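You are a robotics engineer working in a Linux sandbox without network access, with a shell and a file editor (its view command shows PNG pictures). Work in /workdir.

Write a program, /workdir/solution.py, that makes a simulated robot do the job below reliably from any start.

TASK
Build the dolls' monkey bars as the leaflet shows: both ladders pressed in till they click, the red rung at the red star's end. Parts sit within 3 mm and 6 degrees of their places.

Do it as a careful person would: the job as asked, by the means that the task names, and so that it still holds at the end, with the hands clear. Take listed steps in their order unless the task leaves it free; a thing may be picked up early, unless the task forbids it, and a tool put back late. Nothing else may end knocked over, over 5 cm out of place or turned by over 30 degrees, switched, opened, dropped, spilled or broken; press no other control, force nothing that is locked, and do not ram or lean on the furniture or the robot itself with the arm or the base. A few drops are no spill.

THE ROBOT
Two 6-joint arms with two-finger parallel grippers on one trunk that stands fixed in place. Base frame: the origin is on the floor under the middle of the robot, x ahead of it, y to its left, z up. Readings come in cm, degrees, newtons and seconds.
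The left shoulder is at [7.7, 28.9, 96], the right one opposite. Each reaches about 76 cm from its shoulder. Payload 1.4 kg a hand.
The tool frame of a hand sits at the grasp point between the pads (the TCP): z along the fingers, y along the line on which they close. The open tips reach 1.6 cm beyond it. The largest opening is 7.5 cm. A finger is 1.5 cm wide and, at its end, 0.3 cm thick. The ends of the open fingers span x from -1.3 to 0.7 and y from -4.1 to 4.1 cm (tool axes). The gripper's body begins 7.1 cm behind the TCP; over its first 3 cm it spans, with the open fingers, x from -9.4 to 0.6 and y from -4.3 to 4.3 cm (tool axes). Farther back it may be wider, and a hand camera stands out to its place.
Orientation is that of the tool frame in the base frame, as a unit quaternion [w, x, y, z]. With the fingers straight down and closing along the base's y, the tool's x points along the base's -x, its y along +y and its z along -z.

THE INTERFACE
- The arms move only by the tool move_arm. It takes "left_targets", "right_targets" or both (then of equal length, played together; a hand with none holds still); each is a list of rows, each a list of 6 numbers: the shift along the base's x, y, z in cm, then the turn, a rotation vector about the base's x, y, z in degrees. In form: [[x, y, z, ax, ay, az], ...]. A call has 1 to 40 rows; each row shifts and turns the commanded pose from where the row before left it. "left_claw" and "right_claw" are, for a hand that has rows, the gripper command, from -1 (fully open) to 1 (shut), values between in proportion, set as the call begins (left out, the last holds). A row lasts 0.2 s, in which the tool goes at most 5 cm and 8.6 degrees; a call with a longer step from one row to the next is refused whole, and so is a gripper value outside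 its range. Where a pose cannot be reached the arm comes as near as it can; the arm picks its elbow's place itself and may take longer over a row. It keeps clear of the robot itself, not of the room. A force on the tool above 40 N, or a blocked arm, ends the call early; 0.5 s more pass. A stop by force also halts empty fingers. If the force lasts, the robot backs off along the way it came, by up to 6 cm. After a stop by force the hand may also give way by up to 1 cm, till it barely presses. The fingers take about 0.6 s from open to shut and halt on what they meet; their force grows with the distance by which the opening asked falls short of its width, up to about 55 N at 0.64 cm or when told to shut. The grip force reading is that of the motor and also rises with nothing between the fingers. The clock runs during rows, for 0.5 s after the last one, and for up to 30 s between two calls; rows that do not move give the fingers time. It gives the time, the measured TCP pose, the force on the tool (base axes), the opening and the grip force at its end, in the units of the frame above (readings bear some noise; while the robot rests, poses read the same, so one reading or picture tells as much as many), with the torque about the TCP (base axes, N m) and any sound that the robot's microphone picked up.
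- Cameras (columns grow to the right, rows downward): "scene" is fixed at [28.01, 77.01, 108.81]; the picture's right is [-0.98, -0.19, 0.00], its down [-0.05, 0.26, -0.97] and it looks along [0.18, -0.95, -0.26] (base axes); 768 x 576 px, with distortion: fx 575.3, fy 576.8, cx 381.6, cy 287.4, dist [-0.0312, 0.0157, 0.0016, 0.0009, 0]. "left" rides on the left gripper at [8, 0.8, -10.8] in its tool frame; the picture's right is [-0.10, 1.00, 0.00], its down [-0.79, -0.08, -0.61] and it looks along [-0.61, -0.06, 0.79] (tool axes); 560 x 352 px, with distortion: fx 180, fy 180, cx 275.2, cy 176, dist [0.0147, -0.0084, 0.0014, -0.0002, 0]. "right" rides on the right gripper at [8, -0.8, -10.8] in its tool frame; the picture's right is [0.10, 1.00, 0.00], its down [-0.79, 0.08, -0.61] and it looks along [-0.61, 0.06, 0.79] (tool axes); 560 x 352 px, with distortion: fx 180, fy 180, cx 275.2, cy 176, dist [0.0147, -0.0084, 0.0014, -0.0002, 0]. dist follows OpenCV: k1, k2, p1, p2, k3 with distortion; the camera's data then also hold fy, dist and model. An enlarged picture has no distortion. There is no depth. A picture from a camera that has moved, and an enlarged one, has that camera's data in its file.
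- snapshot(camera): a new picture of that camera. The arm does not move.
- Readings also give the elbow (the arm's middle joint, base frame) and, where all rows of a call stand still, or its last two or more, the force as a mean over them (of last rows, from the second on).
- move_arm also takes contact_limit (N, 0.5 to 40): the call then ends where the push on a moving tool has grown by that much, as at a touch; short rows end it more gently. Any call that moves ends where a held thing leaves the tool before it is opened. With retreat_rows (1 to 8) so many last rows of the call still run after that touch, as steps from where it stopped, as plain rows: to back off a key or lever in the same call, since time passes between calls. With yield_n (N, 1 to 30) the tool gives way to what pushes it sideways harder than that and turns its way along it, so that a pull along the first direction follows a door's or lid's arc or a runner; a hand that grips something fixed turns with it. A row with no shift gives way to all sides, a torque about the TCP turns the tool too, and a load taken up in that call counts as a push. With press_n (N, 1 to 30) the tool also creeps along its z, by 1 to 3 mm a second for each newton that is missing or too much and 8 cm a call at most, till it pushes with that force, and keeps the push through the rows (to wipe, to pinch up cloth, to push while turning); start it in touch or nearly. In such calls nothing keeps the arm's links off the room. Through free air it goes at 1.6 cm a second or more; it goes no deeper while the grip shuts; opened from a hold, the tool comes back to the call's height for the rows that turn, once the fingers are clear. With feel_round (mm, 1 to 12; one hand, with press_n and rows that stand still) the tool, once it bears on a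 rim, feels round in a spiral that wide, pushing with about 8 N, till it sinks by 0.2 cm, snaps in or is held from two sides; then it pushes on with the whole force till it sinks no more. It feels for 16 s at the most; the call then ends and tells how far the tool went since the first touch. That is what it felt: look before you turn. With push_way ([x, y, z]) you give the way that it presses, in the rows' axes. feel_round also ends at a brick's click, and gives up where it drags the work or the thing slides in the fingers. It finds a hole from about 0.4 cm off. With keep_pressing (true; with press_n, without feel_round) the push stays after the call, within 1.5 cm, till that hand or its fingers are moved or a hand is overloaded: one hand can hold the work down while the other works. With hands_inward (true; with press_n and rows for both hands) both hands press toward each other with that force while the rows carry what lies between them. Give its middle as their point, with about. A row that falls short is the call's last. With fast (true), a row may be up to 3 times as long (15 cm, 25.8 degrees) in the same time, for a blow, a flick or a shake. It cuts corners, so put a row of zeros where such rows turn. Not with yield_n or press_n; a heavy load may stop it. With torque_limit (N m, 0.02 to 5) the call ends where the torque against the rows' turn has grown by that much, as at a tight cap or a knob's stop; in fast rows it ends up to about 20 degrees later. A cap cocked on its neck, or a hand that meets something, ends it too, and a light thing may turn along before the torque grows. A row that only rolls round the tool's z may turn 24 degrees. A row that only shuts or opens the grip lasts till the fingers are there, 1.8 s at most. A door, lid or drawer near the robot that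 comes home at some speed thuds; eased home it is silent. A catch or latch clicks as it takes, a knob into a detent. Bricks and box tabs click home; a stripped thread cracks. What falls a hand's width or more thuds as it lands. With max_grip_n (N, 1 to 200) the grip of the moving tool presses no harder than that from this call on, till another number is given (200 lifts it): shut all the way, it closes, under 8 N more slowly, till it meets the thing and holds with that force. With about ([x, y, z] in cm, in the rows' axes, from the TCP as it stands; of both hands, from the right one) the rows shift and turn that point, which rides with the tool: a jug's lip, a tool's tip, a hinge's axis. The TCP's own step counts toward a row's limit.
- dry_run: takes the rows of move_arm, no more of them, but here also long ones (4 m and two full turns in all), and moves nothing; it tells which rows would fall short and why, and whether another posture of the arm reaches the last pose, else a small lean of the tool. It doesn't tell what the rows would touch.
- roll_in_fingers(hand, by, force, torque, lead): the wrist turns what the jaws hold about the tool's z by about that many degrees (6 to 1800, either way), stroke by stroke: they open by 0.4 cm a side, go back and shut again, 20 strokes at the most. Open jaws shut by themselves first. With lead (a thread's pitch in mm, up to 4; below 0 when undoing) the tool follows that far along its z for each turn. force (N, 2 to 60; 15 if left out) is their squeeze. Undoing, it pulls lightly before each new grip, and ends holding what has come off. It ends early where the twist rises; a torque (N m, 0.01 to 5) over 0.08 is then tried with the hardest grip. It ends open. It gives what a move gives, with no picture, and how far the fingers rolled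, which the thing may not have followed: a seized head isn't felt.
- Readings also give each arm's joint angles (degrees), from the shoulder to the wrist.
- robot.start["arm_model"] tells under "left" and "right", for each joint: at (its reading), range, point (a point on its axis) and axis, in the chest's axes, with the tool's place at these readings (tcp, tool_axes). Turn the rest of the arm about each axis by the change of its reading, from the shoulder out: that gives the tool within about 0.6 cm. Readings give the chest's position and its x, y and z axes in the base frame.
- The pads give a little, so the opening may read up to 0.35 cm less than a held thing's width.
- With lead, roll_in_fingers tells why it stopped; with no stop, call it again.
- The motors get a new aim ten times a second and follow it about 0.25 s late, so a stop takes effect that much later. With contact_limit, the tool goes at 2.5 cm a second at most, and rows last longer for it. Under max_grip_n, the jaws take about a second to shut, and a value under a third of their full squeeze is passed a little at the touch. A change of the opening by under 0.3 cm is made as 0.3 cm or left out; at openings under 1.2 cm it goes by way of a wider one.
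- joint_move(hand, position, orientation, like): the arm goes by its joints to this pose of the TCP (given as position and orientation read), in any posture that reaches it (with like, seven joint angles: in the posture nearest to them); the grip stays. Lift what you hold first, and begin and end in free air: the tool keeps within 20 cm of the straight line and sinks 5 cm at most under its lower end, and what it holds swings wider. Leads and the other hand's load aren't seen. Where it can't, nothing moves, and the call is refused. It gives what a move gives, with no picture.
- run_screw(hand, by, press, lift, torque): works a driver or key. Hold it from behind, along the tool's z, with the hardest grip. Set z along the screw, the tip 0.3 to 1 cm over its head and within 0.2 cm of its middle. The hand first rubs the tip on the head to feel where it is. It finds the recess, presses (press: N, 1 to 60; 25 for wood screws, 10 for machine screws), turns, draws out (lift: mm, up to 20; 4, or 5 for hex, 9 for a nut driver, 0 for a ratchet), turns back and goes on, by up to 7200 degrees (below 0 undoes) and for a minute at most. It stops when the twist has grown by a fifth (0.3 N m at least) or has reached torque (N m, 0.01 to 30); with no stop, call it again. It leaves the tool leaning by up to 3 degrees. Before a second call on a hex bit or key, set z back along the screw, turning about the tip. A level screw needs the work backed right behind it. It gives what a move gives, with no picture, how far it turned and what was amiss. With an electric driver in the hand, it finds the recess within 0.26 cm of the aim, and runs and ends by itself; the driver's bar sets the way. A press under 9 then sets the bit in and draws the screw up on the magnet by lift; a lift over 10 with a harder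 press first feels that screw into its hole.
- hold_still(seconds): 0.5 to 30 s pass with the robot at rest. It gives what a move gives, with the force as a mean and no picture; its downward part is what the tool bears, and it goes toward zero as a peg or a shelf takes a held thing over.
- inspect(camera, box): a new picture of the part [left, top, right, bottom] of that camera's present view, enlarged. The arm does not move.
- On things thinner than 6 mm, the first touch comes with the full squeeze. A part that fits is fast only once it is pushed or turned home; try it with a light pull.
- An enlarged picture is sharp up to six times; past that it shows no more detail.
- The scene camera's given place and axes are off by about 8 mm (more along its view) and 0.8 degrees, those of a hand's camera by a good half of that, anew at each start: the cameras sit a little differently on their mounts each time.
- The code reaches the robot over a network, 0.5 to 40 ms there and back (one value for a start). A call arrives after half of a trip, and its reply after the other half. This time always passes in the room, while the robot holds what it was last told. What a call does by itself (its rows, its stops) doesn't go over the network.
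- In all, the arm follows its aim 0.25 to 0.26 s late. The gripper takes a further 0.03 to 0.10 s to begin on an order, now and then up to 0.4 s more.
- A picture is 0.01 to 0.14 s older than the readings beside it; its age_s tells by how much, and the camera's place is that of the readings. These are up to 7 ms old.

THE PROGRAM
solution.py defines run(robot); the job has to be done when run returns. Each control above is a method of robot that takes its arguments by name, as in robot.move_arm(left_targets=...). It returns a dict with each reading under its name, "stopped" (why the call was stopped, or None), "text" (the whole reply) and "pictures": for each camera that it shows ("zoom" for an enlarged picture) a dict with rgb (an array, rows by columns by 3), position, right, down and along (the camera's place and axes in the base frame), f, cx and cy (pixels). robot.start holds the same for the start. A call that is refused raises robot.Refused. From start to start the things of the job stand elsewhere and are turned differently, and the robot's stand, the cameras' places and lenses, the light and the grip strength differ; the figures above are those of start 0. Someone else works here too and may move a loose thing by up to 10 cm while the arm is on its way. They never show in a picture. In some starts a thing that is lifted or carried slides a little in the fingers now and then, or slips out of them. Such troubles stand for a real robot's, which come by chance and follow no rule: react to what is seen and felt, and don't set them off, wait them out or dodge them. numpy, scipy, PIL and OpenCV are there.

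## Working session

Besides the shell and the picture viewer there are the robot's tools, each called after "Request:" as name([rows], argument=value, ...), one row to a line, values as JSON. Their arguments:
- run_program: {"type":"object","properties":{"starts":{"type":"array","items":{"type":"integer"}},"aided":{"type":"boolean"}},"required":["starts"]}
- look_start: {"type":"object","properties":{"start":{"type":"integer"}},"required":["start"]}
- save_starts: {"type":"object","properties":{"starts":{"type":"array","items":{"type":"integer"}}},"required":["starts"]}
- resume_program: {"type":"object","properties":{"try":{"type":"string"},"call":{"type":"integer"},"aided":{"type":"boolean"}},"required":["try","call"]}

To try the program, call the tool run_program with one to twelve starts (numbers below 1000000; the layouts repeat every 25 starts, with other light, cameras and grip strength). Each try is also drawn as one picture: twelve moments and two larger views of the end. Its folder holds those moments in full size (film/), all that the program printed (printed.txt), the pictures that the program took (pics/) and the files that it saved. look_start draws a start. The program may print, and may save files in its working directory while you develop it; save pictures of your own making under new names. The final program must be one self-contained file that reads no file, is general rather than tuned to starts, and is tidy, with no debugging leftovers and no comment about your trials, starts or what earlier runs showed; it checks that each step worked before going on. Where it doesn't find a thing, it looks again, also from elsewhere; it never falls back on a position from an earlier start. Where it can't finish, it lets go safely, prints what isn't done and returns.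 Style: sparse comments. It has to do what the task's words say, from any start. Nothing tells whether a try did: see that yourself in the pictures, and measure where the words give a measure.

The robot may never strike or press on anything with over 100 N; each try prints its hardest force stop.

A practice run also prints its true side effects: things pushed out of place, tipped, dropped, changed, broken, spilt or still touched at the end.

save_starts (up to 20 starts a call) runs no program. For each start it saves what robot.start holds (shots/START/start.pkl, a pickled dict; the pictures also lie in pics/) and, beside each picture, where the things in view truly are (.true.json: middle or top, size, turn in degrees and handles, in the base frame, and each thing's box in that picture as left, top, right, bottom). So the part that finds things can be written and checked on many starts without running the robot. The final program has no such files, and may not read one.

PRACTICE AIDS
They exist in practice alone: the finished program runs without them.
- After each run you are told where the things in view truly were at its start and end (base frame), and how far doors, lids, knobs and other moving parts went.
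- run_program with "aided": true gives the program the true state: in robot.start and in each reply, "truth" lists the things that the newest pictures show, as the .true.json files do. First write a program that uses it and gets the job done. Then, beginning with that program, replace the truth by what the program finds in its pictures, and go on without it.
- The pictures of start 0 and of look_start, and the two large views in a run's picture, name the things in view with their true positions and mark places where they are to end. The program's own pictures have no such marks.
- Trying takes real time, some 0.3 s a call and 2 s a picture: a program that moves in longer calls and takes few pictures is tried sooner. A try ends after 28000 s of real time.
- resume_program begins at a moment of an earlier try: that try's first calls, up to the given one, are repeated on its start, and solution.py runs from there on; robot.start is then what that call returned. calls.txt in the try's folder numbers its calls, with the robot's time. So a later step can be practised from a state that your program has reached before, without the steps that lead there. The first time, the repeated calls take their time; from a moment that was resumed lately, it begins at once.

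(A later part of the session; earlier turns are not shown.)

```bash
cd /workdir && cat src/g_parts.py
```

```text
# ---------------------------------------------------------------- the parts, their places and how to hold them

TIP_CORNER, SEATED = np.array([0.6, 0, 1.55]), 0.28
HALF_TURNS = (np.eye(4), turn(z=180))
CUBE = np.array(list(itertools.product((-1, 1), repeat=3)))


class Grasp:
    """A tool pose in a part's frame, the way (tool axes) off the part, the width held and the opening around it.

    Fingers that might drag a mounted part up with them first leave it by a sidestep. With a skew they come down
    aslant, and turn the part by that many degrees as they close. Only a firm grasp may press a part in.
    """

    def __init__(self, T, away, width, opening, cost=0.0, sidestep=None, skew=0, firm=False):
        self.T, self.away, self.sidestep, self.skew, self.firm = T, np.asarray(away), sidestep, skew, firm
        self.width, self.cost = width, cost + abs(skew) / 15
        self.opening = (opening + width * math.sin(math.radians(abs(skew)))) / math.cos(math.radians(skew))

    def turned(self, T):
        """The pose in which the closing fingers leave a part that lies at pose T."""
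        return moved(T, np.r_[np.zeros(5), self.skew])

    def clear(self, tool, more=0.0):
        return tool @ pose(self.away + unit(self.away) * more)


def pinch(frame, lean, depth, top, *jaws, snug=False, skew=0):
    """Grasp that closes along a frame's y, the fingertips at this depth under its origin; top is the part's."""
    R = reaching((0, 0, 0), 0, lean)[:3, :3]
    corner = np.array([0.55 * math.sin(math.radians(lean)) - 0.6 * math.cos(math.radians(lean)), 0, -depth])
    return Grasp(frame @ pose(corner - R @ TIP_CORNER, R), R[2] * (depth + top + 0.45), *jaws,
                 sidestep=R.T @ (-1.8, 0, 0.2) if snug else None, skew=skew)


def along(p, x):
    """Pose with this x and its z as nearly up as can be."""
    y = unit(np.cross(EZ, x))
    return pose(p, np.column_stack([x, y, np.cross(x, y)]))


def nearest(poses, T):
    return min(poses, key=lambda other: apart(other, T)[1])


class Part(Body):
    """A part of the kit: T is None while it is lost, and place is set while it sits in the build.

    Each kind gives: rests, groups of attitudes in which it may lie; keys, the points that go in first; entry, how far
    they go in; leeway, how well they have to be lined up; short, by how much to aim short of the place, since the hand
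    drifts outward as it bears down; force, the push that lets it slide in; twins, the poses that serve alike in its
    place; turns, the axes about which a turn shows; slants, from where to sight it; details, what to enlarge.
    """
    twins, turns, details, slants, short, clicks = HALF_TURNS, np.eye(3), (), (0,), 0.0, False

    def __init__(self, name, shape):
        super().__init__(shape, None)
        self.name, self.place, self.hue = name, None, None

    def middle(self):
        return apply(self.T, self.shape.middle)

    def matched(self, T):
        """The one of the poses alike to T that is turned as the part is."""
        return nearest([T @ half for half in HALF_TURNS], self.T)

    def misfit(self, T):
        """How far the part's keys and middle are from where they would be at pose T."""
        points = np.vstack([self.keys, self.shape.middle])
        return apply(self.T, points) - apply(self.matched(T), points)


class Ladder(Part):
    flat = shift(z=TABLE + 0.6) @ turn(x=90) @ shift(z=-PEG_TOP / 2)
    rests = [[shift(z=TABLE + 0.7), shift(z=TABLE)], [flat, turn(z=180) @ flat]]
    balls = np.array([(x, 0, z, 1.1, 0.3) for x in (-2.7, 0, 2.7) for z in np.linspace(1.1, 15, 8)])
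    keys, details = np.array([[-2.4, 0, 0], [2.4, 0, 0]]), [CUBE * (3, 1.2, 1.5) + (0, 0, 1.5)]
    entry, leeway, short, force, slants, clicks = 1.0, 0.05, 0.16, 6, (-25, 25, -15, 15, 0), True

    def grasps(self, T):
        if T[2, 2] > 0.7:
            for half, z, lean in itertools.product(HALF_TURNS, BARS[2:], (55, 62, 70, 77)):
                tool = half @ reaching((-0.8, 0, z + 0.1), 0, lean)
                yield Grasp(tool, (0, 0, -5.6), 1.2, 3.4, abs(lean - 70) / 40 + (z - BARS[2]) / 10, firm=True)
            return
        face = turn(x=-90 * np.sign(T[2, 1]))
        for half, lean, z in itertools.product(HALF_TURNS, (0, 15, 30, 40, 48), BARS[2:4]):
            yield pinch(shift(z=z) @ face @ half, lean, 0.4, 0.6, 0.7, 2.2)
            for x in (-3, 3) if lean < 20 else ():
                yield pinch(shift(x, 0, z + 1.4) @ face @ turn(z=90) @ half, lean, 0.4, 0.6, 1.3, 3.0, 0.5)

    def stopovers(self, grasp):
        """Attitudes to let go in on the table, each with the one it comes to rest in."""
        rests = self.rests[0][1:] if grasp.firm else self.rests[1] + [T @ turn(z=180) for T in self.rests[1]]
        return [(raised(rest, 0.05), rest) for rest in rests]


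class Rail(Part):
    rests = [[shift(z=TABLE + RAIL_HALF) @ turn(x=roll) for roll in (0, 180, 90, -90)]]
    balls = np.array([(x, 0, 0, 0.9, 0.3) for x in np.linspace(-SPAN, SPAN, 13)])
    keys, details = np.array([[-SPAN, 0, -RAIL_HALF], [SPAN, 0, -RAIL_HALF]]), [CUBE * 2.5 + (x, 0, 1) for x in (-SPAN, SPAN)]
    entry, leeway, short, force = PEG_TOP - SHOULDER, 0.07, 0.1, 6

    @staticmethod
    def roll(T):
        return 90 * round(math.degrees(math.atan2(T[2, 1], T[2, 2])) / 90)

    def grasps(self, T):
        roll = self.roll(T)
        for half, lean, x in itertools.product(HALF_TURNS, (0, 15, 28, 36, 40, 44, 48, 51), (-5.1, -1.7, 1.7, 5.1)):
            frame, cost = shift(x) @ turn(x=-roll) @ half, abs(x) / 8
            if roll == 0 and lean > 20:
                yield pinch(frame @ turn(z=90), lean, -NOTCH_FLOOR - 0.1, RAIL_HALF, 2.6, 2.97, cost, snug=True)
            yield pinch(frame, lean, 0.5, RAIL_HALF, *((1.8, 2.8) if roll % 180 else (1.2, 2.4)), cost + 0.3)

    def stopovers(self, grasp):
        """A rail that lies wrong is let go aslant, so that it tips over by a quarter turn."""
        roll, upright = self.roll(self.T), self.rests[0][0]
        tipped = [(raised(upright @ turn(x=roll + 55 * way), 1.0), upright @ turn(x=roll + 90 * way))
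                  for way in (-1, 1) if abs((roll + 90 * way + 180) % 360 - 180) < abs(roll)]
        return tipped + [(raised(upright @ turn(x=roll), 0.15), upright @ turn(x=roll))]


class Rung(Part):
    rests = [[shift(z=TABLE + 1.6), shift(z=TABLE + 0.61), shift(z=BASE_TOP + 0.61)]]
    twins = [half @ turn(x=spin) for half in HALF_TURNS for spin in (0, -12, 12, -24, 24, -34, 34)]
    balls = np.array([(x, 0, 0, 0.61, 0.3) for x in np.linspace(-3.9, 3.9, 7)])
    keys, turns = np.array([[-PEG_X, 0, 0], [PEG_X, 0, 0]]), (EY, EZ)
    entry, leeway, force = RAIL_HALF - NOTCH_FLOOR, 0.1, 3

    def grasps(self, T):
        for half, lean in itertools.product(HALF_TURNS, (0, 15, 28, 36, 42, 47, 51)):
            frame = inv(T) @ along(T[:3, 3], T[:3, 0]) @ half
            yield pinch(frame, lean, 0.6, 0.61, 1.2, 2.5)
            for skew in (0, -20, 20, -38, 38, -52, 52):
                yield pinch(frame, lean, 0.42, 0.61, 1.2, 2.5, 0.5, skew=skew)

    def matched(self, T):
        T = nearest([T @ half for half in HALF_TURNS], along(self.T[:3, 3], self.T[:3, 0]))
        return T @ turn(x=rotvec(inv(T) @ self.T)[0])

    def stopovers(self, grasp):
        return [(raised(self.rests[0][1], 0.1), self.rests[0][1])]


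class Place:
    """A place in the build, given in the base's frame, with the places that carry it."""

    def __init__(self, name, base, local, supports=()):
        self.name, self.base, self.local, self.supports, self.part = name, base, local, supports, None

    def pose(self):
        """Where a part belongs here, as its supports stand."""
        if not self.supports or not all(place.part for place in self.supports):
            return self.base.T @ self.local
        a, b = (apply(nearest([place.part.T @ half for half in HALF_TURNS], self.base.T @ place.local),
                      apply(inv(place.local), self.local[:3, 3]) * [1, 0, 1]) for place in self.supports)
        return along((a + b) / 2, unit(b - a))

    def entered_by(self, part):
        off = part.misfit(self.pose())
        return off[:, 2].max() < part.entry - 0.4 and np.abs(off[:, :2]).max() < 0.4

    def seats(self, part):
        """Whether a look shows the part to be home; of one that clicks, a look cannot tell."""
        off = np.linalg.norm(part.misfit(self.pose()), axis=1).max()
        return part.name == self.name and not part.clicks and off < SEATED

    def take(self, part):
        part.place, self.part = self, part


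def places_on(base):
    """The leaflet's steps in order."""
    ladders = [Place('ladder', base, shift(0, y, SEAT)) for y in (-SPAN, SPAN)]
    height = SEAT + SHOULDER + RAIL_HALF
    rails = [Place('rail', base, shift(x, 0, height) @ turn(z=90), ladders) for x in (PEG_X, -PEG_X)]
    rungs = [Place(f'{colour} rung', base, shift(0, (2 - k) * NOTCH_PITCH, height + NOTCH_FLOOR + NECK), rails[::-1])
             for k, colour in enumerate(RUNG_HUES)]
    return ladders + rails + rungs
```

```bash
cd /workdir && cat src/i_choose.py src/j_job.py
```

```text
# ---------------------------------------------------------------- choosing a hand and a grasp

HOVER, LIFT, AWKWARD, BARRED = 2.5, 3.5, 3.5, 1e3
SPOTS = [shift(x, y) @ turn(z=yaw) for x in (33, 38, 43, 49, 55) for y in range(-24, 25, 6) for yaw in range(0, 180, 15)]
Transfer = collections.namedtuple('Transfer', 'cost part arm grasp goal twin place')


def strain(arm, poses, opening, obstacles):
    """How awkward these tool poses are for an arm; BARRED where one is out of reach or blocked."""
    postures = [arm.posture(T, 5) for T in poses]
    if any(q is None for q in postures):
        return BARRED
    room = min(obstacles.room(arm.balls(q, opening)[5:]) for q in postures)
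    slack = min(arm.slack(q) for q in postures)
    return BARRED if room < 0 else 2 * ramp(room, 0.6, 0) ** 2 + 3 * ramp(slack, 35, 5) ** 2


def handling(arm, grasp, T, obstacles, rise=LIFT):
    """The strain of taking or leaving a part at pose T."""
    tool = T @ grasp.T
    return strain(arm, (tool, grasp.clear(tool, HOVER), raised(tool, rise)), grasp.opening, obstacles)


def holds(arms, part, T, may_turn=False):
    """All ways (cost, arm, grasp) to hold a part that lies at pose T."""
    itself = Obstacles([(np.eye(4), part.shape.bounds)])
    return [(grasp.cost, arm, grasp) for grasp in part.grasps(T) for arm in arms
            if (may_turn or not grasp.skew) and itself.room(placed(grasp.T, PALM)) > 0]


def pickups(ways, T, obstacles):
    ways = [(cost + handling(arm, grasp, grasp.turned(T), obstacles), arm, grasp) for cost, arm, grasp in ways]
    return [way for way in ways if way[0] < BARRED]


def cheapest(transfers):
    return min((t for t in transfers if t and t.cost < BARRED), key=lambda t: t.cost, default=None)


def deliver(part, ways, goal, obstacles, place=None):
    """The cheapest transfer of a part, held in one of these ways, to a goal; or None."""
    best, rise = None, part.entry + HOVER if place else LIFT
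    for cost, arm, grasp in sorted(ways, key=lambda way: way[0]):
        for twin in part.twins if best is None or cost < best.cost else ():
            total = cost + handling(arm, grasp, goal @ twin, obstacles, rise) + (1 - twin[2, 2]) * 8
            best = cheapest([best, Transfer(total, part, arm, grasp, goal, twin, place)])
    return best


def stopover(world, part, ways, place, ahead=(), drop=0.0):
    """The cheapest transfer to a free spot of the table from which the part can go on to its place; or None."""
    now, then = world.obstacles([part]), world.obstacles([part], ahead)
    things, options = Obstacles(world.boxes([part])[1:] + list(ahead)), []
    for rank, (release, rest) in enumerate(part.stopovers(ways[0][2]) if ways else ()):
        onward = [deliver(part, [way], place.pose(), then, place) for way in holds(world.rig.arms, part, rest)]
        onward = sorted((t[:1] + t[2:4] for t in onward if t), key=lambda way: way[0])[:12]
        for spot in SPOTS:
            T = spot @ rest
            if things.room(placed(T, part.balls)) > 2:
                aside = np.linalg.norm(spot[:2, 3] - (38, 0)) / 50
                later = min([20 + 4 * rank + 10 * aside] + [way[0] for way in pickups(onward, T, then)])
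                options.append((later + aside, raised(spot @ release, drop)))
    best = None
    for later, goal in sorted(options, key=lambda option: option[0]):
        if best and later + 0.5 > best.cost:
            break
        best = cheapest([best, deliver(part, [(cost + later, arm, grasp) for cost, arm, grasp in ways], goal, now)])
    return best


def plan(world, part, place, ahead=()):
    """The next transfer that brings a part toward its place, with these boxes standing by then; or None."""
    may_turn = not world.lodged(part) and not world.mates(part)
    ways, then = holds(world.rig.arms, part, part.T, may_turn), world.obstacles([part], ahead)
    direct = deliver(part, pickups(ways, part.T, then), place.pose(), then, place)
    if direct and direct.cost < AWKWARD:
        return direct
    detour = stopover(world, part, pickups(ways, part.T, world.obstacles([part])), place, ahead)
    return cheapest([direct, detour and detour._replace(cost=detour.cost + AWKWARD / 2)])


# ---------------------------------------------------------------- the job

FLEX, NEAR, LEAD_IN, LOCKED = 0.08, 0.3, 0.35, 0.05
PUSHES = (2, 3.5, 5.5, 8, 11, 14, 17, 20, 22.5, 25, 27)
FINGERTIPS = np.array([[0, -1, 1], [0, 1, 1]])
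TRIES = 8


class Job:
    def __init__(self, robot):
        self.rig = Rig(robot)
        self.world = World(self.rig)
        self.setbacks = collections.Counter()

    def build(self):
        world = self.world
        while True:
            place = next((place for place in world.places if place.part is None), None)
            if self.setbacks[place] >= TRIES:
                return
            try:
                if not world.places:
                    world.survey()
                elif place:
                    self.advance(place)
                elif self.inspect():
                    return
            except Setback as setback:
                print(f'{place.name if place else "looking"}: {setback}')
                self.setbacks[place] += 1
                self.back_off()

    def advance(self, place):
        """Makes the next transfer toward filling a place."""
        world, holding = self.world, [arm for arm in self.rig.arms if arm.load]
        if not holding and len(world.known()) < len(world.parts):
            world.find()
        if place.part:
            return
        transfer = self.go_on(holding[0], place) if holding else self.choose(place)
        if transfer is None:
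            for part in world.loose(place.name) if not holding else ():
                world.lose(part)
            raise Setback('no way was found to bring it there')
        self.note(transfer)
        if not holding:
            self.pick(transfer)
        if transfer.place:
            self.mount(transfer)
        else:
            self.setbacks[place] += 0.5
            self.set_down(transfer)

    def go_on(self, arm, place):
        """A transfer for a part that is still in the hand: every other time it is set down to be taken anew."""
        world, part, grasp = self.world, arm.load, copy.copy(arm.grasp)
        world.look(arm, part, [apply(arm.T @ arm.hold, part.shape.corners)])
        grasp.T, part.T = inv(arm.hold), arm.T @ arm.hold
        ways, own = [(0, arm, grasp)], next(step for step in world.places if step.name == part.name and not step.part)
        direct = deliver(part, ways, place.pose(), world.obstacles([part]), place) if own is place else None
        if direct and (int(self.setbacks[place]) % 2 or place.entered_by(part)):
            return direct
        detours = (stopover(world, part, ways, own, drop=drop) for drop in ((0,) if direct else (0, 1.5, 3)))
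        return next(filter(None, detours), direct)

    def choose(self, place):
        """The next transfer, or None. A rail behind the base is fetched before the build shuts it in."""
        world = self.world
        lodged = [part for part in world.loose(place.name) if world.lodged(part)]
        for rail in world.loose('rail') if self.setbacks[place] < 3 and not lodged else ():
            if rail.T[0, 3] > world.base.T[0, 3]:
                ahead = [(step.pose(), LADDER.bounds) for step in world.places[:2] if not step.part]
                transfer = plan(world, rail, place if place.name == 'rail' else world.places[2], ahead)
                if transfer and transfer.place in (None, place):
                    return transfer
        return cheapest(plan(world, part, place) for part in lodged or world.loose(place.name))

    def sight(self, arm, part, grasp, again):
        """Looks at a loose part; returns the tool pose that takes it."""
        expected = part.T
        found = self.world.look(arm, part, [apply(part.T, part.shape.corners)], self.world.lodged(part), again)
        self.log('sight', arm, part, gap(expected, part.T))
        if not found or np.abs(part.misfit(expected)).max() > 1.5:
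            self.world.lose(part)
            raise Setback(f'the {part.name} is no longer where it was')
        return arm.drift @ grasp.turned(part.T) @ grasp.T

    def approach(self, arm, part, grasp):
        """Looks at a part from a distance and aslant, then brings the open fingers before it."""
        world, tool, room = self.world, grasp.turned(part.T) @ grasp.T, self.world.room(arm)
        pivot = pose(part.middle())
        outposts = [arm.posture(pivot @ turn(z=by) @ inv(pivot) @ grasp.clear(tool, 7)) for by in part.slants]
        outpost = next((q for q in outposts if q is not None and room(q) > 0.5), None)
        if outpost is not None:
            world.move(arm, outpost)
            tool = self.sight(arm, part, grasp, False)
        world.move(arm, arm.posture(grasp.clear(tool, HOVER)))
        arm.grasp = grasp
        arm.line(grasp.clear(self.sight(arm, part, grasp, outpost is not None)))

    def pick(self, transfer):
        world, (_, part, arm, grasp, _, _, place) = self.world, transfer
        arm.grip(grasp.opening)
        self.approach(arm, part, grasp)
        for _ in range(3):
            tool = self.sight(arm, part, grasp, True)
            arm.settle(grasp.clear(tool), FINGERTIPS, (0.08, 0.15, 1.0))
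            lag = arm.lag.copy()
            arm.line(tool)
            print('   reach', apply(inv(tool) @ arm.T, FINGERTIPS.mean(0)) - EZ)
            if apply(inv(tool) @ arm.T, FINGERTIPS)[:, 2].min() > 0.5:
                break
            arm.lag = lag
            arm.line(grasp.clear(tool))
        else:
            raise Setback(f'the fingers did not get around the {part.name}')
        arm.settle(tool, FINGERTIPS, (0.12, 0.12, 1.5), 3)
        arm.grip(0)
        print('   closed', arm.opening, gap(tool, arm.T))
        if abs(arm.opening - grasp.width + 0.12) > 0.35:
            raise Setback(f'the fingers missed the {part.name}')
        arm.load, arm.hold, start = part, inv(arm.T) @ tool @ inv(grasp.T), arm.T
        if place and place.entered_by(part):
            return
        for height in (1.2, LIFT):
            arm.line(raised(start, height))
        world.lifted(part)
        before = arm.hold
        found = world.look(arm, part, [apply(arm.T @ arm.hold, part.shape.corners)])
        self.log('lifted', arm, part, gap(before, arm.hold))
        if not found and arm.empty():
            raise Setback(f'the {part.name} did not come along')

    def aim(self, transfer):
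        """Looks at the held part and its place with both cameras; returns the tool pose that seats it."""
        _, part, arm, _, _, twin, place = transfer
        goal, before = place.pose(), arm.hold
        whole = np.vstack([apply(T, part.shape.corners) for T in (goal, arm.T @ arm.hold)])
        found = self.world.look(arm, part, [apply(goal, points) for points in part.details] + [whole], True)
        self.log('aim', arm, part, gap(before, arm.hold), place)
        if not found:
            raise Setback(f'the held {part.name} was not seen')
        return arm.drift @ place.pose() @ twin @ inv(arm.hold)

    def line_up(self, transfer, tool, bias):
        """Brings the held part to just above its place; returns the tool pose that seats it."""
        part, arm = transfer.part, transfer.arm
        for _ in range(5):
            above, keys = moved(tool, bias + part.entry * EZ), apply(arm.hold, part.keys)
            off = apply(arm.T, keys) - apply(above, keys)
            close = off[:, 2].max() < 1.6 and np.abs(off[:, :2]).max() < 0.7
            there = -0.2 < off[:, 2].min() and off[:, 2].max() < NEAR + 0.3 and np.abs(off[:, :2]).max() < 0.25
            if not there:
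                arm.line(raised(above, NEAR if close else 1.0))
            if close:
                print('   settle', arm.settle(raised(above, NEAR), keys, (part.leeway, 0.15, 1.0)))
            if there:
                return tool
            tool = self.aim(transfer)
        raise Setback(f'the {part.name} could not be lined up')

    def lower(self, part, arm, tool):
        """Lowers the held part toward this tool pose till it is there or rests on something."""
        lag = arm.lag.copy()
        for height in np.linspace(part.entry, 0, round(part.entry / 0.6) + 1)[1:]:
            arm.line(raised(tool, height))
            print('   down', round(height, 2), gap(tool, arm.T), arm.force)
            if arm.T[2, 3] - tool[2, 3] > max(height + 1.1, part.entry - 0.3):
                break
        arm.lag = lag

    def press(self, part, arm, tool, aside):
        """Pushes ever harder till the part is home. On the lead-in the push stays light and leans toward the middle."""
        point, force, on_rim = apply(arm.hold, part.keys.mean(0)), 0, aside.any()
        for harder in PUSHES:
            height = arm.T[2, 3] - tool[2, 3] + FLEX * force
            on_rim &= height > part.entry - 0.45
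            most = (8 if on_rim else PUSHES[-1]) if arm.grasp.firm else part.force * (not on_rim)
            if (self.rig.clicked if part.clicks else height < 0.2) or harder > most:
                break
            force = harder
            try:
                arm.push(tool, point, -force * (EZ + 0.6 * on_rim * unit(aside)))
            except Setback:
                break
            print('   push', force, gap(tool, arm.T), arm.force, self.rig.clicked)
        if force:
            arm.push(tool, point, np.zeros(3))

    def insert(self, transfer):
        """Brings the held part home, lifting it and aiming anew where it has caught on the rim."""
        _, part, arm, _, _, _, place = transfer
        short = -part.short * unit((arm.T[:3, 3] - arm.kin.root[:3, 3]) * [1, 1, 0])
        tool, bias, self.rig.clicked = self.aim(transfer), np.zeros(3), False
        for attempt in range(6):
            aside = np.zeros(3)
            if not place.entered_by(part):
                tool = self.line_up(transfer, tool, short + bias)
                self.lower(part, arm, moved(tool, short + bias))
            if arm.T[2, 3] - tool[2, 3] > part.entry - 0.45:
                tool = self.aim(transfer)
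                aside = part.misfit(place.pose())[:2].mean(0) * [1, 1, 0] * (not place.entered_by(part))
            if np.linalg.norm(aside) < LEAD_IN:
                self.press(part, arm, tool, aside)
            if part.clicks and self.rig.clicked:
                return
            tool = self.aim(transfer)
            height = part.misfit(place.pose())[:, 2].max()
            if (self.rig.clicked or attempt > 1 and height < LOCKED) if arm.grasp.firm else height < SEATED:
                return
            arm.line(raised(tool, part.entry + NEAR))
            tool, bias = self.aim(transfer), np.clip(bias - 0.6 * aside, -0.12, 0.12)
        raise Setback(f'the {part.name} would not go in')

    def mount(self, transfer):
        world, (_, part, arm, grasp, _, twin, place) = self.world, transfer
        tool = place.pose() @ twin @ inv(arm.hold)
        if not place.entered_by(part):
            world.move(arm, arm.posture(raised(tool, part.entry + HOVER)))
        ends = np.vstack([apply(place.pose(), part.keys + [0, 0, part.entry + up]) for up in (0.2, 1.5)])
        world.watch(arm, ends, [arm.q, arm.posture(tool), arm.posture(grasp.clear(tool, HOVER))])
        self.insert(transfer)
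        if part.clicks and (grasp.firm or self.rig.clicked):
            part.T = part.matched(place.pose())
            place.take(part)
        self.release(arm, grasp.sidestep)
        if not place.part and not self.check(arm, part, place):
            raise Setback(f'the {part.name} is not home yet')

    def release(self, arm, sidestep=None):
        grasp, tool, arm.load = arm.grasp, arm.T, None
        arm.grip(grasp.opening)
        if sidestep is not None:
            tool = tool @ pose(sidestep)
            arm.line(tool)
        arm.line(grasp.clear(tool))
        arm.line(grasp.clear(tool, HOVER))
        arm.grasp = None

    def check(self, arm, part, place):
        """Looks whether a part sits in a place, and notes it."""
        found = self.world.look(arm, part, [apply(part.T, part.shape.corners)], True)
        self.log('check', arm, part, part.misfit(place.pose()).ravel(), place)
        seated = found and place.seats(part)
        part.place = place.part = None
        if seated:
            place.take(part)
        if not found:
            self.world.lose(part)
        return seated

    def set_down(self, transfer):
        world, (_, part, arm, _, goal, twin, _) = self.world, transfer
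        world.move(arm, arm.posture(raised(goal @ twin @ inv(arm.hold), LIFT)))
        world.look(arm, part, [apply(arm.T @ arm.hold, part.shape.corners)])
        tool = goal @ twin @ inv(arm.hold)
        arm.line(raised(tool, 0.6))
        arm.settle(raised(tool, 0.6), apply(arm.hold, part.keys), (0.4, 0.15, 1.0), 3)
        arm.line(tool)
        part.T = arm.T @ arm.hold
        self.release(arm)
        if not world.look(arm, part, [apply(part.T, part.shape.corners)]) or part.T[2, 2] < 0.95:
            world.lose(part)
        self.log('set down', arm, part, [])

    def back_off(self):
        """After a setback: lifts what is still held, or takes an empty hand off the part."""
        for arm in self.rig.arms:
            try:
                if arm.load and arm.empty():
                    arm.load.T = arm.T @ arm.hold
                    self.world.lifted(arm.load)
                    self.world.lose(arm.load)
                    arm.load = arm.grasp = None
                if arm.load:
                    arm.line(raised(arm.T, arm.load.entry + 1))
                elif arm.grasp:
                    self.release(arm)
            except Setback:
                arm.grasp = arm.grasp if arm.load else None

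    def inspect(self):
        """Checks the finished build from both sides."""
        world = self.world
        world.face_build()
        if all([self.check(self.rig.arms[0], place.part, place) for place in world.places if place.supports]):
            return True
        raise Setback('a part has left its place')

    def let_go(self, arm):
        """Sets down what a hand still holds."""
        transfer = self.go_on(arm, None)
        if transfer:
            self.set_down(transfer)

    def finish(self):
        for arm in self.rig.arms:
            try:
                if arm.load:
                    self.let_go(arm)
                self.world.park(arm)
            except Setback as setback:
                print(f'the {arm.hand} arm is not parked: {setback}')
        missing = [place.name for place in self.world.places if place.part is None]
        print('Not done: ' + ', '.join(missing or ['everything']) if missing or not self.world.places else 'Done.')

    def log(self, *what):
        pass

    def note(self, *what):
        pass


def run(robot):
    job = Job(robot)
    try:
        job.build()
    finally:
        job.finish()
```

```bash
cd /workdir && cat src/c_see.py src/f_find.py
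```

```text
# ---------------------------------------------------------------- fitting shapes to pictures

def play(shifts, turns):
    """Information matrix of a pose that is known within these shifts and turns."""
    return np.diag(1 / np.r_[np.ones(3) * shifts, np.ones(3) * turns] ** 2)


FIXED = play(1e-3, 1e-3)


class Body:
    """A shape (None for a camera) at a pose; a fit moves it as far as its play allows."""

    def __init__(self, shape, T, freedom=FIXED):
        self.shape, self.T, self.anchor, self.freedom = shape, T, T, freedom
        self.share, self.count, self.known = 0.0, 0, freedom

    def seen(self, share=0.6, count=35):
        return self.share >= share and self.count >= count

    def merit(self):
        """The share of the outline that was found, less for little of it in view and for straying from the anchor."""
        stray = gap(self.anchor, self.T)
        return self.share * self.count / (self.count + 10) - min(0.004 * stray @ self.freedom @ stray, 0.15)


class View:
    """An undistorted picture, its camera, and how near the robot's own parts are at each pixel."""

    def __init__(self, picture, camera):
        self.rgb, self.camera = picture['rgb'].astype(np.float32) / 255, camera
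        self.f, self.centre = picture['f'], np.array([picture['cx'], picture['cy']])
        self.size = np.array(self.rgb.shape[1::-1])
        self.cover = np.full(self.rgb.shape[:2], 1e3, np.float32)

    def project(self, points):
        c = apply(inv(self.camera.T), points)
        return c[..., :2] / np.maximum(c[..., 2:], 0.5) * self.f + self.centre, c[..., 2]

    def within(self, uv, margin=2):
        return np.all((uv > margin) & (uv < self.size - 1 - margin), -1)

    def sample(self, uv, image):
        flat = uv.reshape(-1, 2)
        padded = np.zeros((-(-len(flat) // 1024) * 1024, 2), np.float32)
        padded[:len(flat)] = flat
        out = cv2.remap(image, padded.reshape(-1, 1024, 2), None, cv2.INTER_LINEAR, borderMode=cv2.BORDER_REPLICATE)
        return out.reshape(-1, *image.shape[2:])[:len(flat)].reshape(*uv.shape[:-1], *image.shape[2:])

    def shows(self, uv, depth):
        return self.within(uv, 4) & (depth > 1) & (self.sample(uv, self.cover) > depth)

    def fill(self, image, points, value):
        uv, depth = self.project(points)
        if np.sum(depth > 1) > 2:
            hull = cv2.convexHull(np.round(np.clip(uv[depth > 1], -2e4, 2e4) * 8).astype(np.int32))
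            cv2.fillConvexPoly(image, hull, value, shift=3)

    def hide(self, pieces):
        depths = [max(self.project(p)[1].min() - 0.5, 0.0) for p in pieces]
        for k in np.argsort(depths)[::-1]:
            self.fill(self.cover, pieces[k], float(depths[k]))
        self.cover = cv2.erode(self.cover, np.ones((9, 9), np.uint8))


def blocked(eye, points, boxes):
    """Which sight lines from the eye to the points pass through one of the boxes (low and high corners)."""
    d = (points - eye)[:, None]
    d = np.where(np.abs(d) < 1e-9, 1e-9, d)
    a, b = (boxes[:, 0] - eye) / d, (boxes[:, 1] - eye) / d
    enter, leave = np.minimum(a, b).max(-1), np.maximum(a, b).min(-1)
    return ((enter < leave) & (leave > 0) & (enter < 1 - 0.12 / np.linalg.norm(d, axis=-1))).any(1)


def contour(body, view, others, spacing):
    """Visible outline samples: corner indices, blend between them, outward normals and the kind of each.

    The kind is 0 on the silhouette, or -1 where that lies against a thing of the same colour; marks count from 1.
    """
    shape, eye = body.shape, view.camera.T[:3, 3]
    uv, depth = view.project(apply(body.T, shape.corners))
    if depth.min() > 1 and (np.any(uv.max(0) < 0) or np.any(uv.min(0) > view.size)):
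        return np.zeros((0, 6))
    placed, local_eye = apply(body.T, shape.points), apply(inv(body.T), eye)
    uv, depth = view.project(placed)
    loops = [(piece[cv2.convexHull(uv[piece].astype(np.float32), returnPoints=False)[:, 0]], 0)
             for piece in shape.pieces if depth[piece].min() > 1]
    loops += [(loop, kind) for loop, facing, kind in shape.marks
              if depth[loop].min() > 1 and unit(local_eye - shape.points[loop[0]]) @ facing > 0.12]
    found = [np.zeros((0, 6))]
    for loop, kind in loops:
        if np.any(uv[loop].max(0) < 0) or np.any(uv[loop].min(0) > view.size):
            continue
        after = np.roll(loop, -1)
        edges = uv[after] - uv[loop]
        lengths = np.linalg.norm(edges, axis=1) + 1e-9
        ends = np.cumsum(lengths)
        at = np.arange(spacing / 2, min(ends[-1], 9000), spacing)
        k = np.searchsorted(ends, at)
        sense = np.sign(np.sum(uv[loop, 0] * edges[:, 1] - uv[loop, 1] * edges[:, 0]))
        t = 1 - (ends[k] - at) / lengths[k]
        t = t * depth[loop[k]] / (t * depth[loop[k]] + (1 - t) * depth[after[k]])
        normal = sense * edges[k][:, ::-1] * [1, -1] / lengths[k, None]
        found.append(np.column_stack([loop[k], after[k], t, normal, np.full(len(k), kind)]))
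    found = np.vstack(found)
    if len(found):
        found = found[view.shows(*view.project(apply(body.T, shape.between(found))))]
    if not len(found):
        return found
    local = shape.between(found)
    world, own = apply(body.T, local), np.zeros(view.cover.shape, np.uint8)
    for piece in shape.pieces:
        view.fill(own, placed[piece], 1)
    outside = view.sample(view.project(world)[0] + 2.2 * found[:, 3:5], own) == 0
    keep = np.where(found[:, 5] == 0, outside, ~blocked(local_eye, local, shape.boxes + [[0.02], [-0.02]]))
    if shape.ignored:
        keep &= ~shape.ignored(local, world[:, 2])
    for other in others:
        back = inv(other.T)
        keep &= ~blocked(apply(back, eye), apply(back, world), other.shape.boxes + [[-0.05], [0.05]])
        if other.shape.colour == shape.colour:
            against = blocked(apply(back, eye), apply(back, 9 * world - 8 * eye), other.shape.boxes + [[-0.2], [0.2]])
            found[against & (found[:, 5] == 0), 5] = -1
    return found[keep]


class Edges:
    """For each outline sample of a body in a view, the three likeliest edges within reach (cm) along its normal."""

    def __init__(self, body, view, samples, reach):
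        self.body, self.view = body, view
        self.local, self.normals, kinds = body.shape.between(samples), samples[:, 3:5], samples[:, 5]
        at, depth = view.project(apply(body.T, self.local))
        self.scale = view.f / np.median(depth)
        self.reach = int(np.clip(reach * self.scale, 3, 45))
        steps = np.arange(-self.reach - 3, self.reach + 4, dtype=np.float32)
        line = at[:, None] + steps[:, None] * self.normals[:, None]
        along = (self.normals[:, ::-1] * [1, -1])[:, None]
        colours = sum(view.sample(line + k * along, view.rgb) for k in (-1.3, 0, 1.3)) / 3
        slope = np.linalg.norm(ndimage.gaussian_filter1d(colours, 0.8, axis=1, order=1), axis=-1)
        inner, outer = (colours[:, :-6] + colours[:, 1:-5]) / 2, (colours[:, 6:] + colours[:, 5:-1]) / 2
        fits = np.zeros(inner.shape[:2])
        for kind in np.unique(kinds):
            test, these = body.shape.tests[max(int(kind), 0)], kinds == kind
            fits[these] = test(inner[these], outer[these]) if kind >= 0 else 0.3 * test(inner[these], 0 * outer[these])
        before, here, after = slope[:, 2:-4], slope[:, 3:-3], slope[:, 4:-2]
        valid = (here > before) & (here >= after) & view.within(line[:, 3:-3])
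        strengths = np.where(valid, fits * ramp(here, 0.006, 0.035) * (0.75 + np.minimum(here, 0.25)), 0)
        offsets = steps[3:-3] + 0.5 * (before - after) / np.minimum(before - 2 * here + after, -1e-9)
        best = np.argsort(-strengths, axis=1)[:, :3]
        self.strengths = np.take_along_axis(strengths, best, 1)
        self.edges = np.take_along_axis(offsets, best, 1) + np.sum(at * self.normals, 1, keepdims=True)
        self.grain = max(0.9, 0.025 * self.scale)

    def residuals(self, width):
        """Pixel distances to the edges, their weights, and their change with the body's shift and turn."""
        view, T = self.view, self.body.T
        world = apply(T, self.local)
        at, depth = view.project(world)
        off = self.edges - np.sum(at * self.normals, 1, keepdims=True)
        weights = self.strengths / (1 + (off / width) ** 2) ** 2
        k = weights.argmax(1)[:, None]
        inward = -np.sum(self.normals * (at - view.centre), 1, keepdims=True)
        g = np.hstack([self.normals * view.f, inward]) / depth[:, None] @ view.camera.T[:3, :3].T
        J = np.hstack([g, np.radians(np.cross(world - T[:3, 3], g))])
        return np.take_along_axis(off, k, 1)[:, 0], np.take_along_axis(weights, k, 1)[:, 0], J

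    def hits(self):
        off, weights, _ = self.residuals(1.6 * self.grain)
        return (np.abs(off) < 1.45 * self.grain) & (weights > 0.04)


def fit(bodies, views, reaches=(0.5, 0.25, 0.1), screens=()):
    """Moves bodies and cameras together till the outlines lie on the pictures' edges."""
    nodes = list(bodies) + list(dict.fromkeys(view.camera for view in views))
    slots = {node: np.arange(6 * k, 6 * k + 6) for k, node in enumerate(nodes)}
    for reach in reaches:
        found = []
        for body, view in itertools.product(bodies, views):
            others = [b for b in (*bodies, *screens) if b is not body]
            samples = contour(body, view, others, 4.0 if reach == reaches[-1] else 6.0)
            if len(samples) > 2:
                found.append(Edges(body, view, samples, reach))
        for narrowing in np.geomspace(0.8, 0.25, 4):
            info, pull = np.zeros((6 * len(nodes),) * 2), np.zeros(6 * len(nodes))
            for node, at in slots.items():
                info[np.ix_(at, at)] = node.freedom
                pull[at] = node.freedom @ gap(node.T, node.anchor)
            for edges in found:
                width = max(edges.reach * narrowing, edges.grain)
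                off, weights, J = edges.residuals(width)
                camera = edges.view.camera
                carried = np.vstack([lever(edges.body.T[:3, 3] - camera.T[:3, 3]), np.eye(6)[3:]])
                J, at = np.hstack([J, -J @ carried]), np.r_[slots[edges.body], slots[camera]]
                weights = weights / (1.5 * width) ** 2
                info[np.ix_(at, at)] += J.T @ (J * weights[:, None])
                pull[at] += J.T @ (off * weights)
            step = np.linalg.solve(info, pull)
            for node, at in slots.items():
                node.T = moved(node.T, step[at])
    doubt = np.linalg.inv(info)
    for node, at in slots.items():
        own = [edges for edges in found if node in (edges.body, edges.view.camera)]
        hits = np.concatenate([[]] + [edges.hits() for edges in own])
        node.count, node.share = int(hits.sum()), hits.sum() / max(len(hits), 1)
        for axis, end in node.shape.ends if node.shape and own else ():
            there = hits[np.abs(np.concatenate([edges.local[:, axis] for edges in own]) - end) < 1.2]
            node.share = min(node.share, there.mean() + 0.25 if len(there) > 9 else 1)
        node.known = np.linalg.inv(doubt[np.ix_(at, at)])


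def widening_fit(bodies, views, screens):
    """Fits with ever wider reach till the first body and the cameras agree well with the pictures; keeps the best."""
    cameras = list(dict.fromkeys(view.camera for view in views))
    start, results = {node: node.T for node in bodies + cameras}, []
    for reaches in ((0.3, 0.2, 0.1), (0.8, 0.4, 0.2, 0.1), (1.6, 1.0, 0.6, 0.3, 0.1)):
        for node, T in start.items():
            node.T = T
        fit(bodies, views, reaches, screens)
        merits = [bodies[0].merit()] + [camera.merit() for camera in cameras if camera.count]
        results.append((np.mean(merits), {node: dict(vars(node)) for node in start}))
        if min(merits) > 0.85:
            break
    for node, state in max(results, key=lambda result: result[0])[1].items():
        vars(node).update(state)


# ---------------------------------------------------------------- finding things and calibrating

CELL = 0.3
GRID = np.stack(np.meshgrid(np.arange(18, 82, CELL), np.arange(-58, 48, CELL), indexing='ij'), -1)


def plan_view(views, colour, levels):
    """For each cell of the table, how well the pictures agree on the colour at these heights."""
    total, count = 0.0, 0
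    for view in views:
        image = view.rgb.min(-1) if colour == 'white' else likeness(view.rgb, colour).astype(np.float32)
        for z in levels:
            uv, depth = view.project(np.dstack([GRID, np.full(GRID.shape[:2], z)]))
            shown = view.shows(uv, depth)
            total, count = total + shown * view.sample(uv, image), count + shown
    return (total / np.maximum(count, 1)).astype(np.float32)


def sightings(shape, rest, views, count):
    """The likeliest places and turns on the table of a shape that rests in this attitude and height."""
    points = apply(rest, shape.points)
    low, high = points[:, 2].min(), points[:, 2].max()
    plan = plan_view(views, shape.colour, np.linspace(low, high, 3 + int(high - low) // 4)[1:-1])
    half = int(np.linalg.norm(points[:, :2], axis=1).max() / CELL) + 7
    yaws, scores = np.arange(0, 180, 5.0), []
    for yaw in yaws:
        cells = np.round((apply(turn(z=yaw), points)[:, 1::-1] / CELL + half) * 8).astype(np.int32)
        inside = np.zeros((2 * half + 1,) * 2, np.uint8)
        for piece in shape.pieces:
            cv2.fillConvexPoly(inside, cv2.convexHull(cells[piece]), 1, shift=3)
        distance = ndimage.distance_transform_edt(1 - inside)
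        across = np.tensordot(rot([0, 0, yaw])[:2, 1], np.indices(inside.shape) - half, 1)
        rims = [(distance > 2) & (distance < 6) & (across * side > 0) for side in (-1, 1)]
        scores.append(np.min([cv2.filter2D(plan, -1, np.float32(inside / inside.sum() - rim / rim.sum()))
                              for rim in rims], 0))
    best, turns = np.max(scores, 0), yaws[np.argmax(scores, 0)]
    peaks = np.argwhere((best == ndimage.maximum_filter(best, 9)) & (best > 0.06))
    peaks = sorted(map(tuple, peaks), key=lambda cell: -best[cell])[:count]
    return [shift(*GRID[cell]) @ turn(z=turns[cell]) for cell in peaks]


def resting(T, rests):
    """The pose most like T of a thing that lies in one of these attitudes."""
    def pose_of(rest):
        spin = T[:3, :3] @ rest[:3, :3].T
        turned = turn(z=math.degrees(math.atan2(spin[1, 0] - spin[0, 1], spin[0, 0] + spin[1, 1]))) @ rest
        return pose(np.r_[T[:2, 3], rest[2, 3]], turned[:3, :3])

    return min(map(pose_of, rests), key=lambda other: np.dot(apart(other, T), (10, 1)))


def attitudes(T, rests, eye):
    """The poses in each of these attitudes that lie on the same line of sight as T."""
    spot = resting(T, rests) @ inv(min(rests, key=lambda rest: np.linalg.norm(rest[2] - T[2])))
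    slant = (eye - T[:3, 3]) / (eye[2] - T[2, 3]) * [1, 1, 0]
    return [pose(slant * (rest[2, 3] - T[2, 3])) @ spot @ rest for rest in rests]


def on_table(rests, eye):
    """Gives the poses to try around that of a thing that lies in one of these attitudes."""
    steps = [shift(x) for x in (1, -1, 2, -2, 3.4, -3.4)] + [shift(y=y) for y in (1.2, -1.2)]
    steps += [turn(z=by) for by in (9, -9, 20, -20)] + [shift(x) @ turn(z=by) for x in (-1.6, 1.6) for by in (-9, 9)]

    def seeds(T):
        rest = min(rests, key=lambda rest: np.linalg.norm(rest[2] - T[2]))
        return attitudes(T, rests, eye) + [resting(T, rests) @ inv(rest) @ step @ rest for step in steps]

    return seeds


def in_air(part):
    """Gives the poses to try around that of a part that may have shifted, turned, or ridden up at one end."""
    turns = [(key, 90 * EY / key[0] * rise / np.pi) for key in part.keys for rise in (0.9, 1.8)]
    turns += [(part.shape.middle, by * axis) for by in (-10, 10, -24, 24) for axis in part.turns]
    steps = [pose(by * axis) for axis in np.eye(3) for by in (-1.3, 1.3)] + [shift(3.4), shift(-3.4)]
    steps += [pose(pivot) @ turn(*by) @ pose(-pivot) for pivot, by in turns]
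    return lambda T: [T @ step for step in steps]


def try_place(shape, T, freedom, views, screens):
    """A trial fit, which leaves the cameras of the views as they are."""
    body, views = Body(shape, T, freedom), [copy.copy(view) for view in views]
    cameras = {view.camera: Body(None, view.camera.T, CAMERA_PLAY) for view in views}
    for view in views:
        view.camera = cameras[view.camera]
    fit([body], views, (1.2, 0.7, 0.4, 0.1), screens)
    return body


def hunt(best, seeds, views, screens):
    """Fits a body anew from the seeds around its best pose so far, for as long as that helps."""
    for _ in range(4):
        start = best
        for T in seeds(start.T):
            best = max(best, try_place(best.shape, T, best.freedom, views, screens), key=Body.merit)
            if best.merit() > 0.88:
                return best
        if best.merit() < start.merit() + 0.04:
            break
    return best


def hue_of(T, views):
    """The hue of the rung at this pose, mostly from where it is neither pale nor overexposed."""
    points = apply(T, np.vstack([np.outer(np.linspace(-1.8, 1.8, 15), EX) + 0.3 * aside for aside in (EY, -EY, EZ, -EZ)]))
    rgb = np.vstack([view.sample(view.project(points)[0], view.rgb)[view.shows(*view.project(points))] for view in views])
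    hue, sat, val = hsv(rgb)
    return np.angle(np.sum(sat ** 4 * (1.02 - val) * np.exp(1j * np.radians(hue))), deg=True)


def fit_base(view, guess):
    body = Body(BASE, guess, play(3, 5))
    view.camera.freedom = FIXED
    fit([body], [view], (2.5, 1.5, 0.8, 0.4, 0.1))
    return body


def spot_base(view):
    rest = shift(z=BASE_TOP)
    found = [fit_base(view, spot @ turn(z=half) @ rest) for spot in sightings(BASE, rest, [view], 2) for half in (0, 180)]
    return max((body for body in found if body.seen(0.6, 60)), key=lambda body: body.count, default=None)


def fit_fingertips(arm):
    """Where the camera sits on the hand, as its pictures of the fingers tell."""
    known, anchor = play(0.8, 0.45), arm.T @ arm.mount
    seeds = [anchor @ shift(z=along) for along in (0, -0.8, 0.8, -1.6, 1.6)]
    for opening in (FULL_OPENING, 3.0):
        arm.grip(opening)
        fingers = Body(fingertip_shape(arm.opening), arm.T)
        view = arm.picture(arm.camera(), apply(arm.T, fingers.shape.points), 1.5)
        view.cover[:], cameras = 1e3, []
        for seed in seeds:
            view.camera = Body(None, seed, known)
            view.camera.anchor = anchor
            fit([fingers], [view], (0.8, 0.5, 0.25, 0.1))
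            cameras.append(view.camera)
        best = max(cameras, key=lambda camera: camera.share)
        if not best.seen(0.55, 80):
            return None
        known, anchor, seeds = best.known, best.T, [best.T]
    return inv(arm.T) @ anchor


def calibrate(arms, mounts, glimpses):
    """Sets the arms' joint offsets, camera mounts and feet so that all glimpses of the base agree; returns its pose."""
    tips = np.array([[0, -2, 0.5], [0, 2, 0.5]])
    usual = np.r_[1.5, 1.5, 1.5, 1.5, 2.5, 3.5, np.repeat([0.7, 0.45, 0.4, 0.6], 3)]

    def unpack(x):
        return shift(x[0], x[1], BASE_TOP) @ turn(z=x[2]), [
            (arm, offsets, moved(arm.mount, on_hand), Kinematics(moved(arm.drive.root, on_stand)))
            for arm, (offsets, on_hand, on_stand) in zip(arms, x[3:].reshape(2, 3, 6))]

    def misfit(x):
        (base, models), terms = unpack(x), [x[3:] / np.tile(usual, 2)]
        for arm, offsets, mount, kin in models:
            if mounts[arm] is not None:
                terms.append((apply(mount @ inv(mounts[arm]), tips) - tips).ravel() / 0.015)
            terms += [gap(base, kin.forward(motors + offsets) @ mount @ seen) / np.repeat([0.07, 0.12], 3)
                      for owner, motors, seen in glimpses if owner is arm]
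        return np.concatenate(terms)

    arm, motors, seen = glimpses[0]
    first = arm.kin.forward(motors) @ arm.mount @ seen
    x = least_squares(misfit, np.r_[first[:2, 3], heading(first[:3, 0]), np.zeros(36)], ftol=1e-4).x
    base, models = unpack(least_squares(misfit, x, loss='soft_l1', f_scale=2, ftol=1e-4).x)
    for arm, offsets, mount, kin in models:
        arm.offsets, arm.mount, arm.kin = offsets, mount, kin
    return base
```

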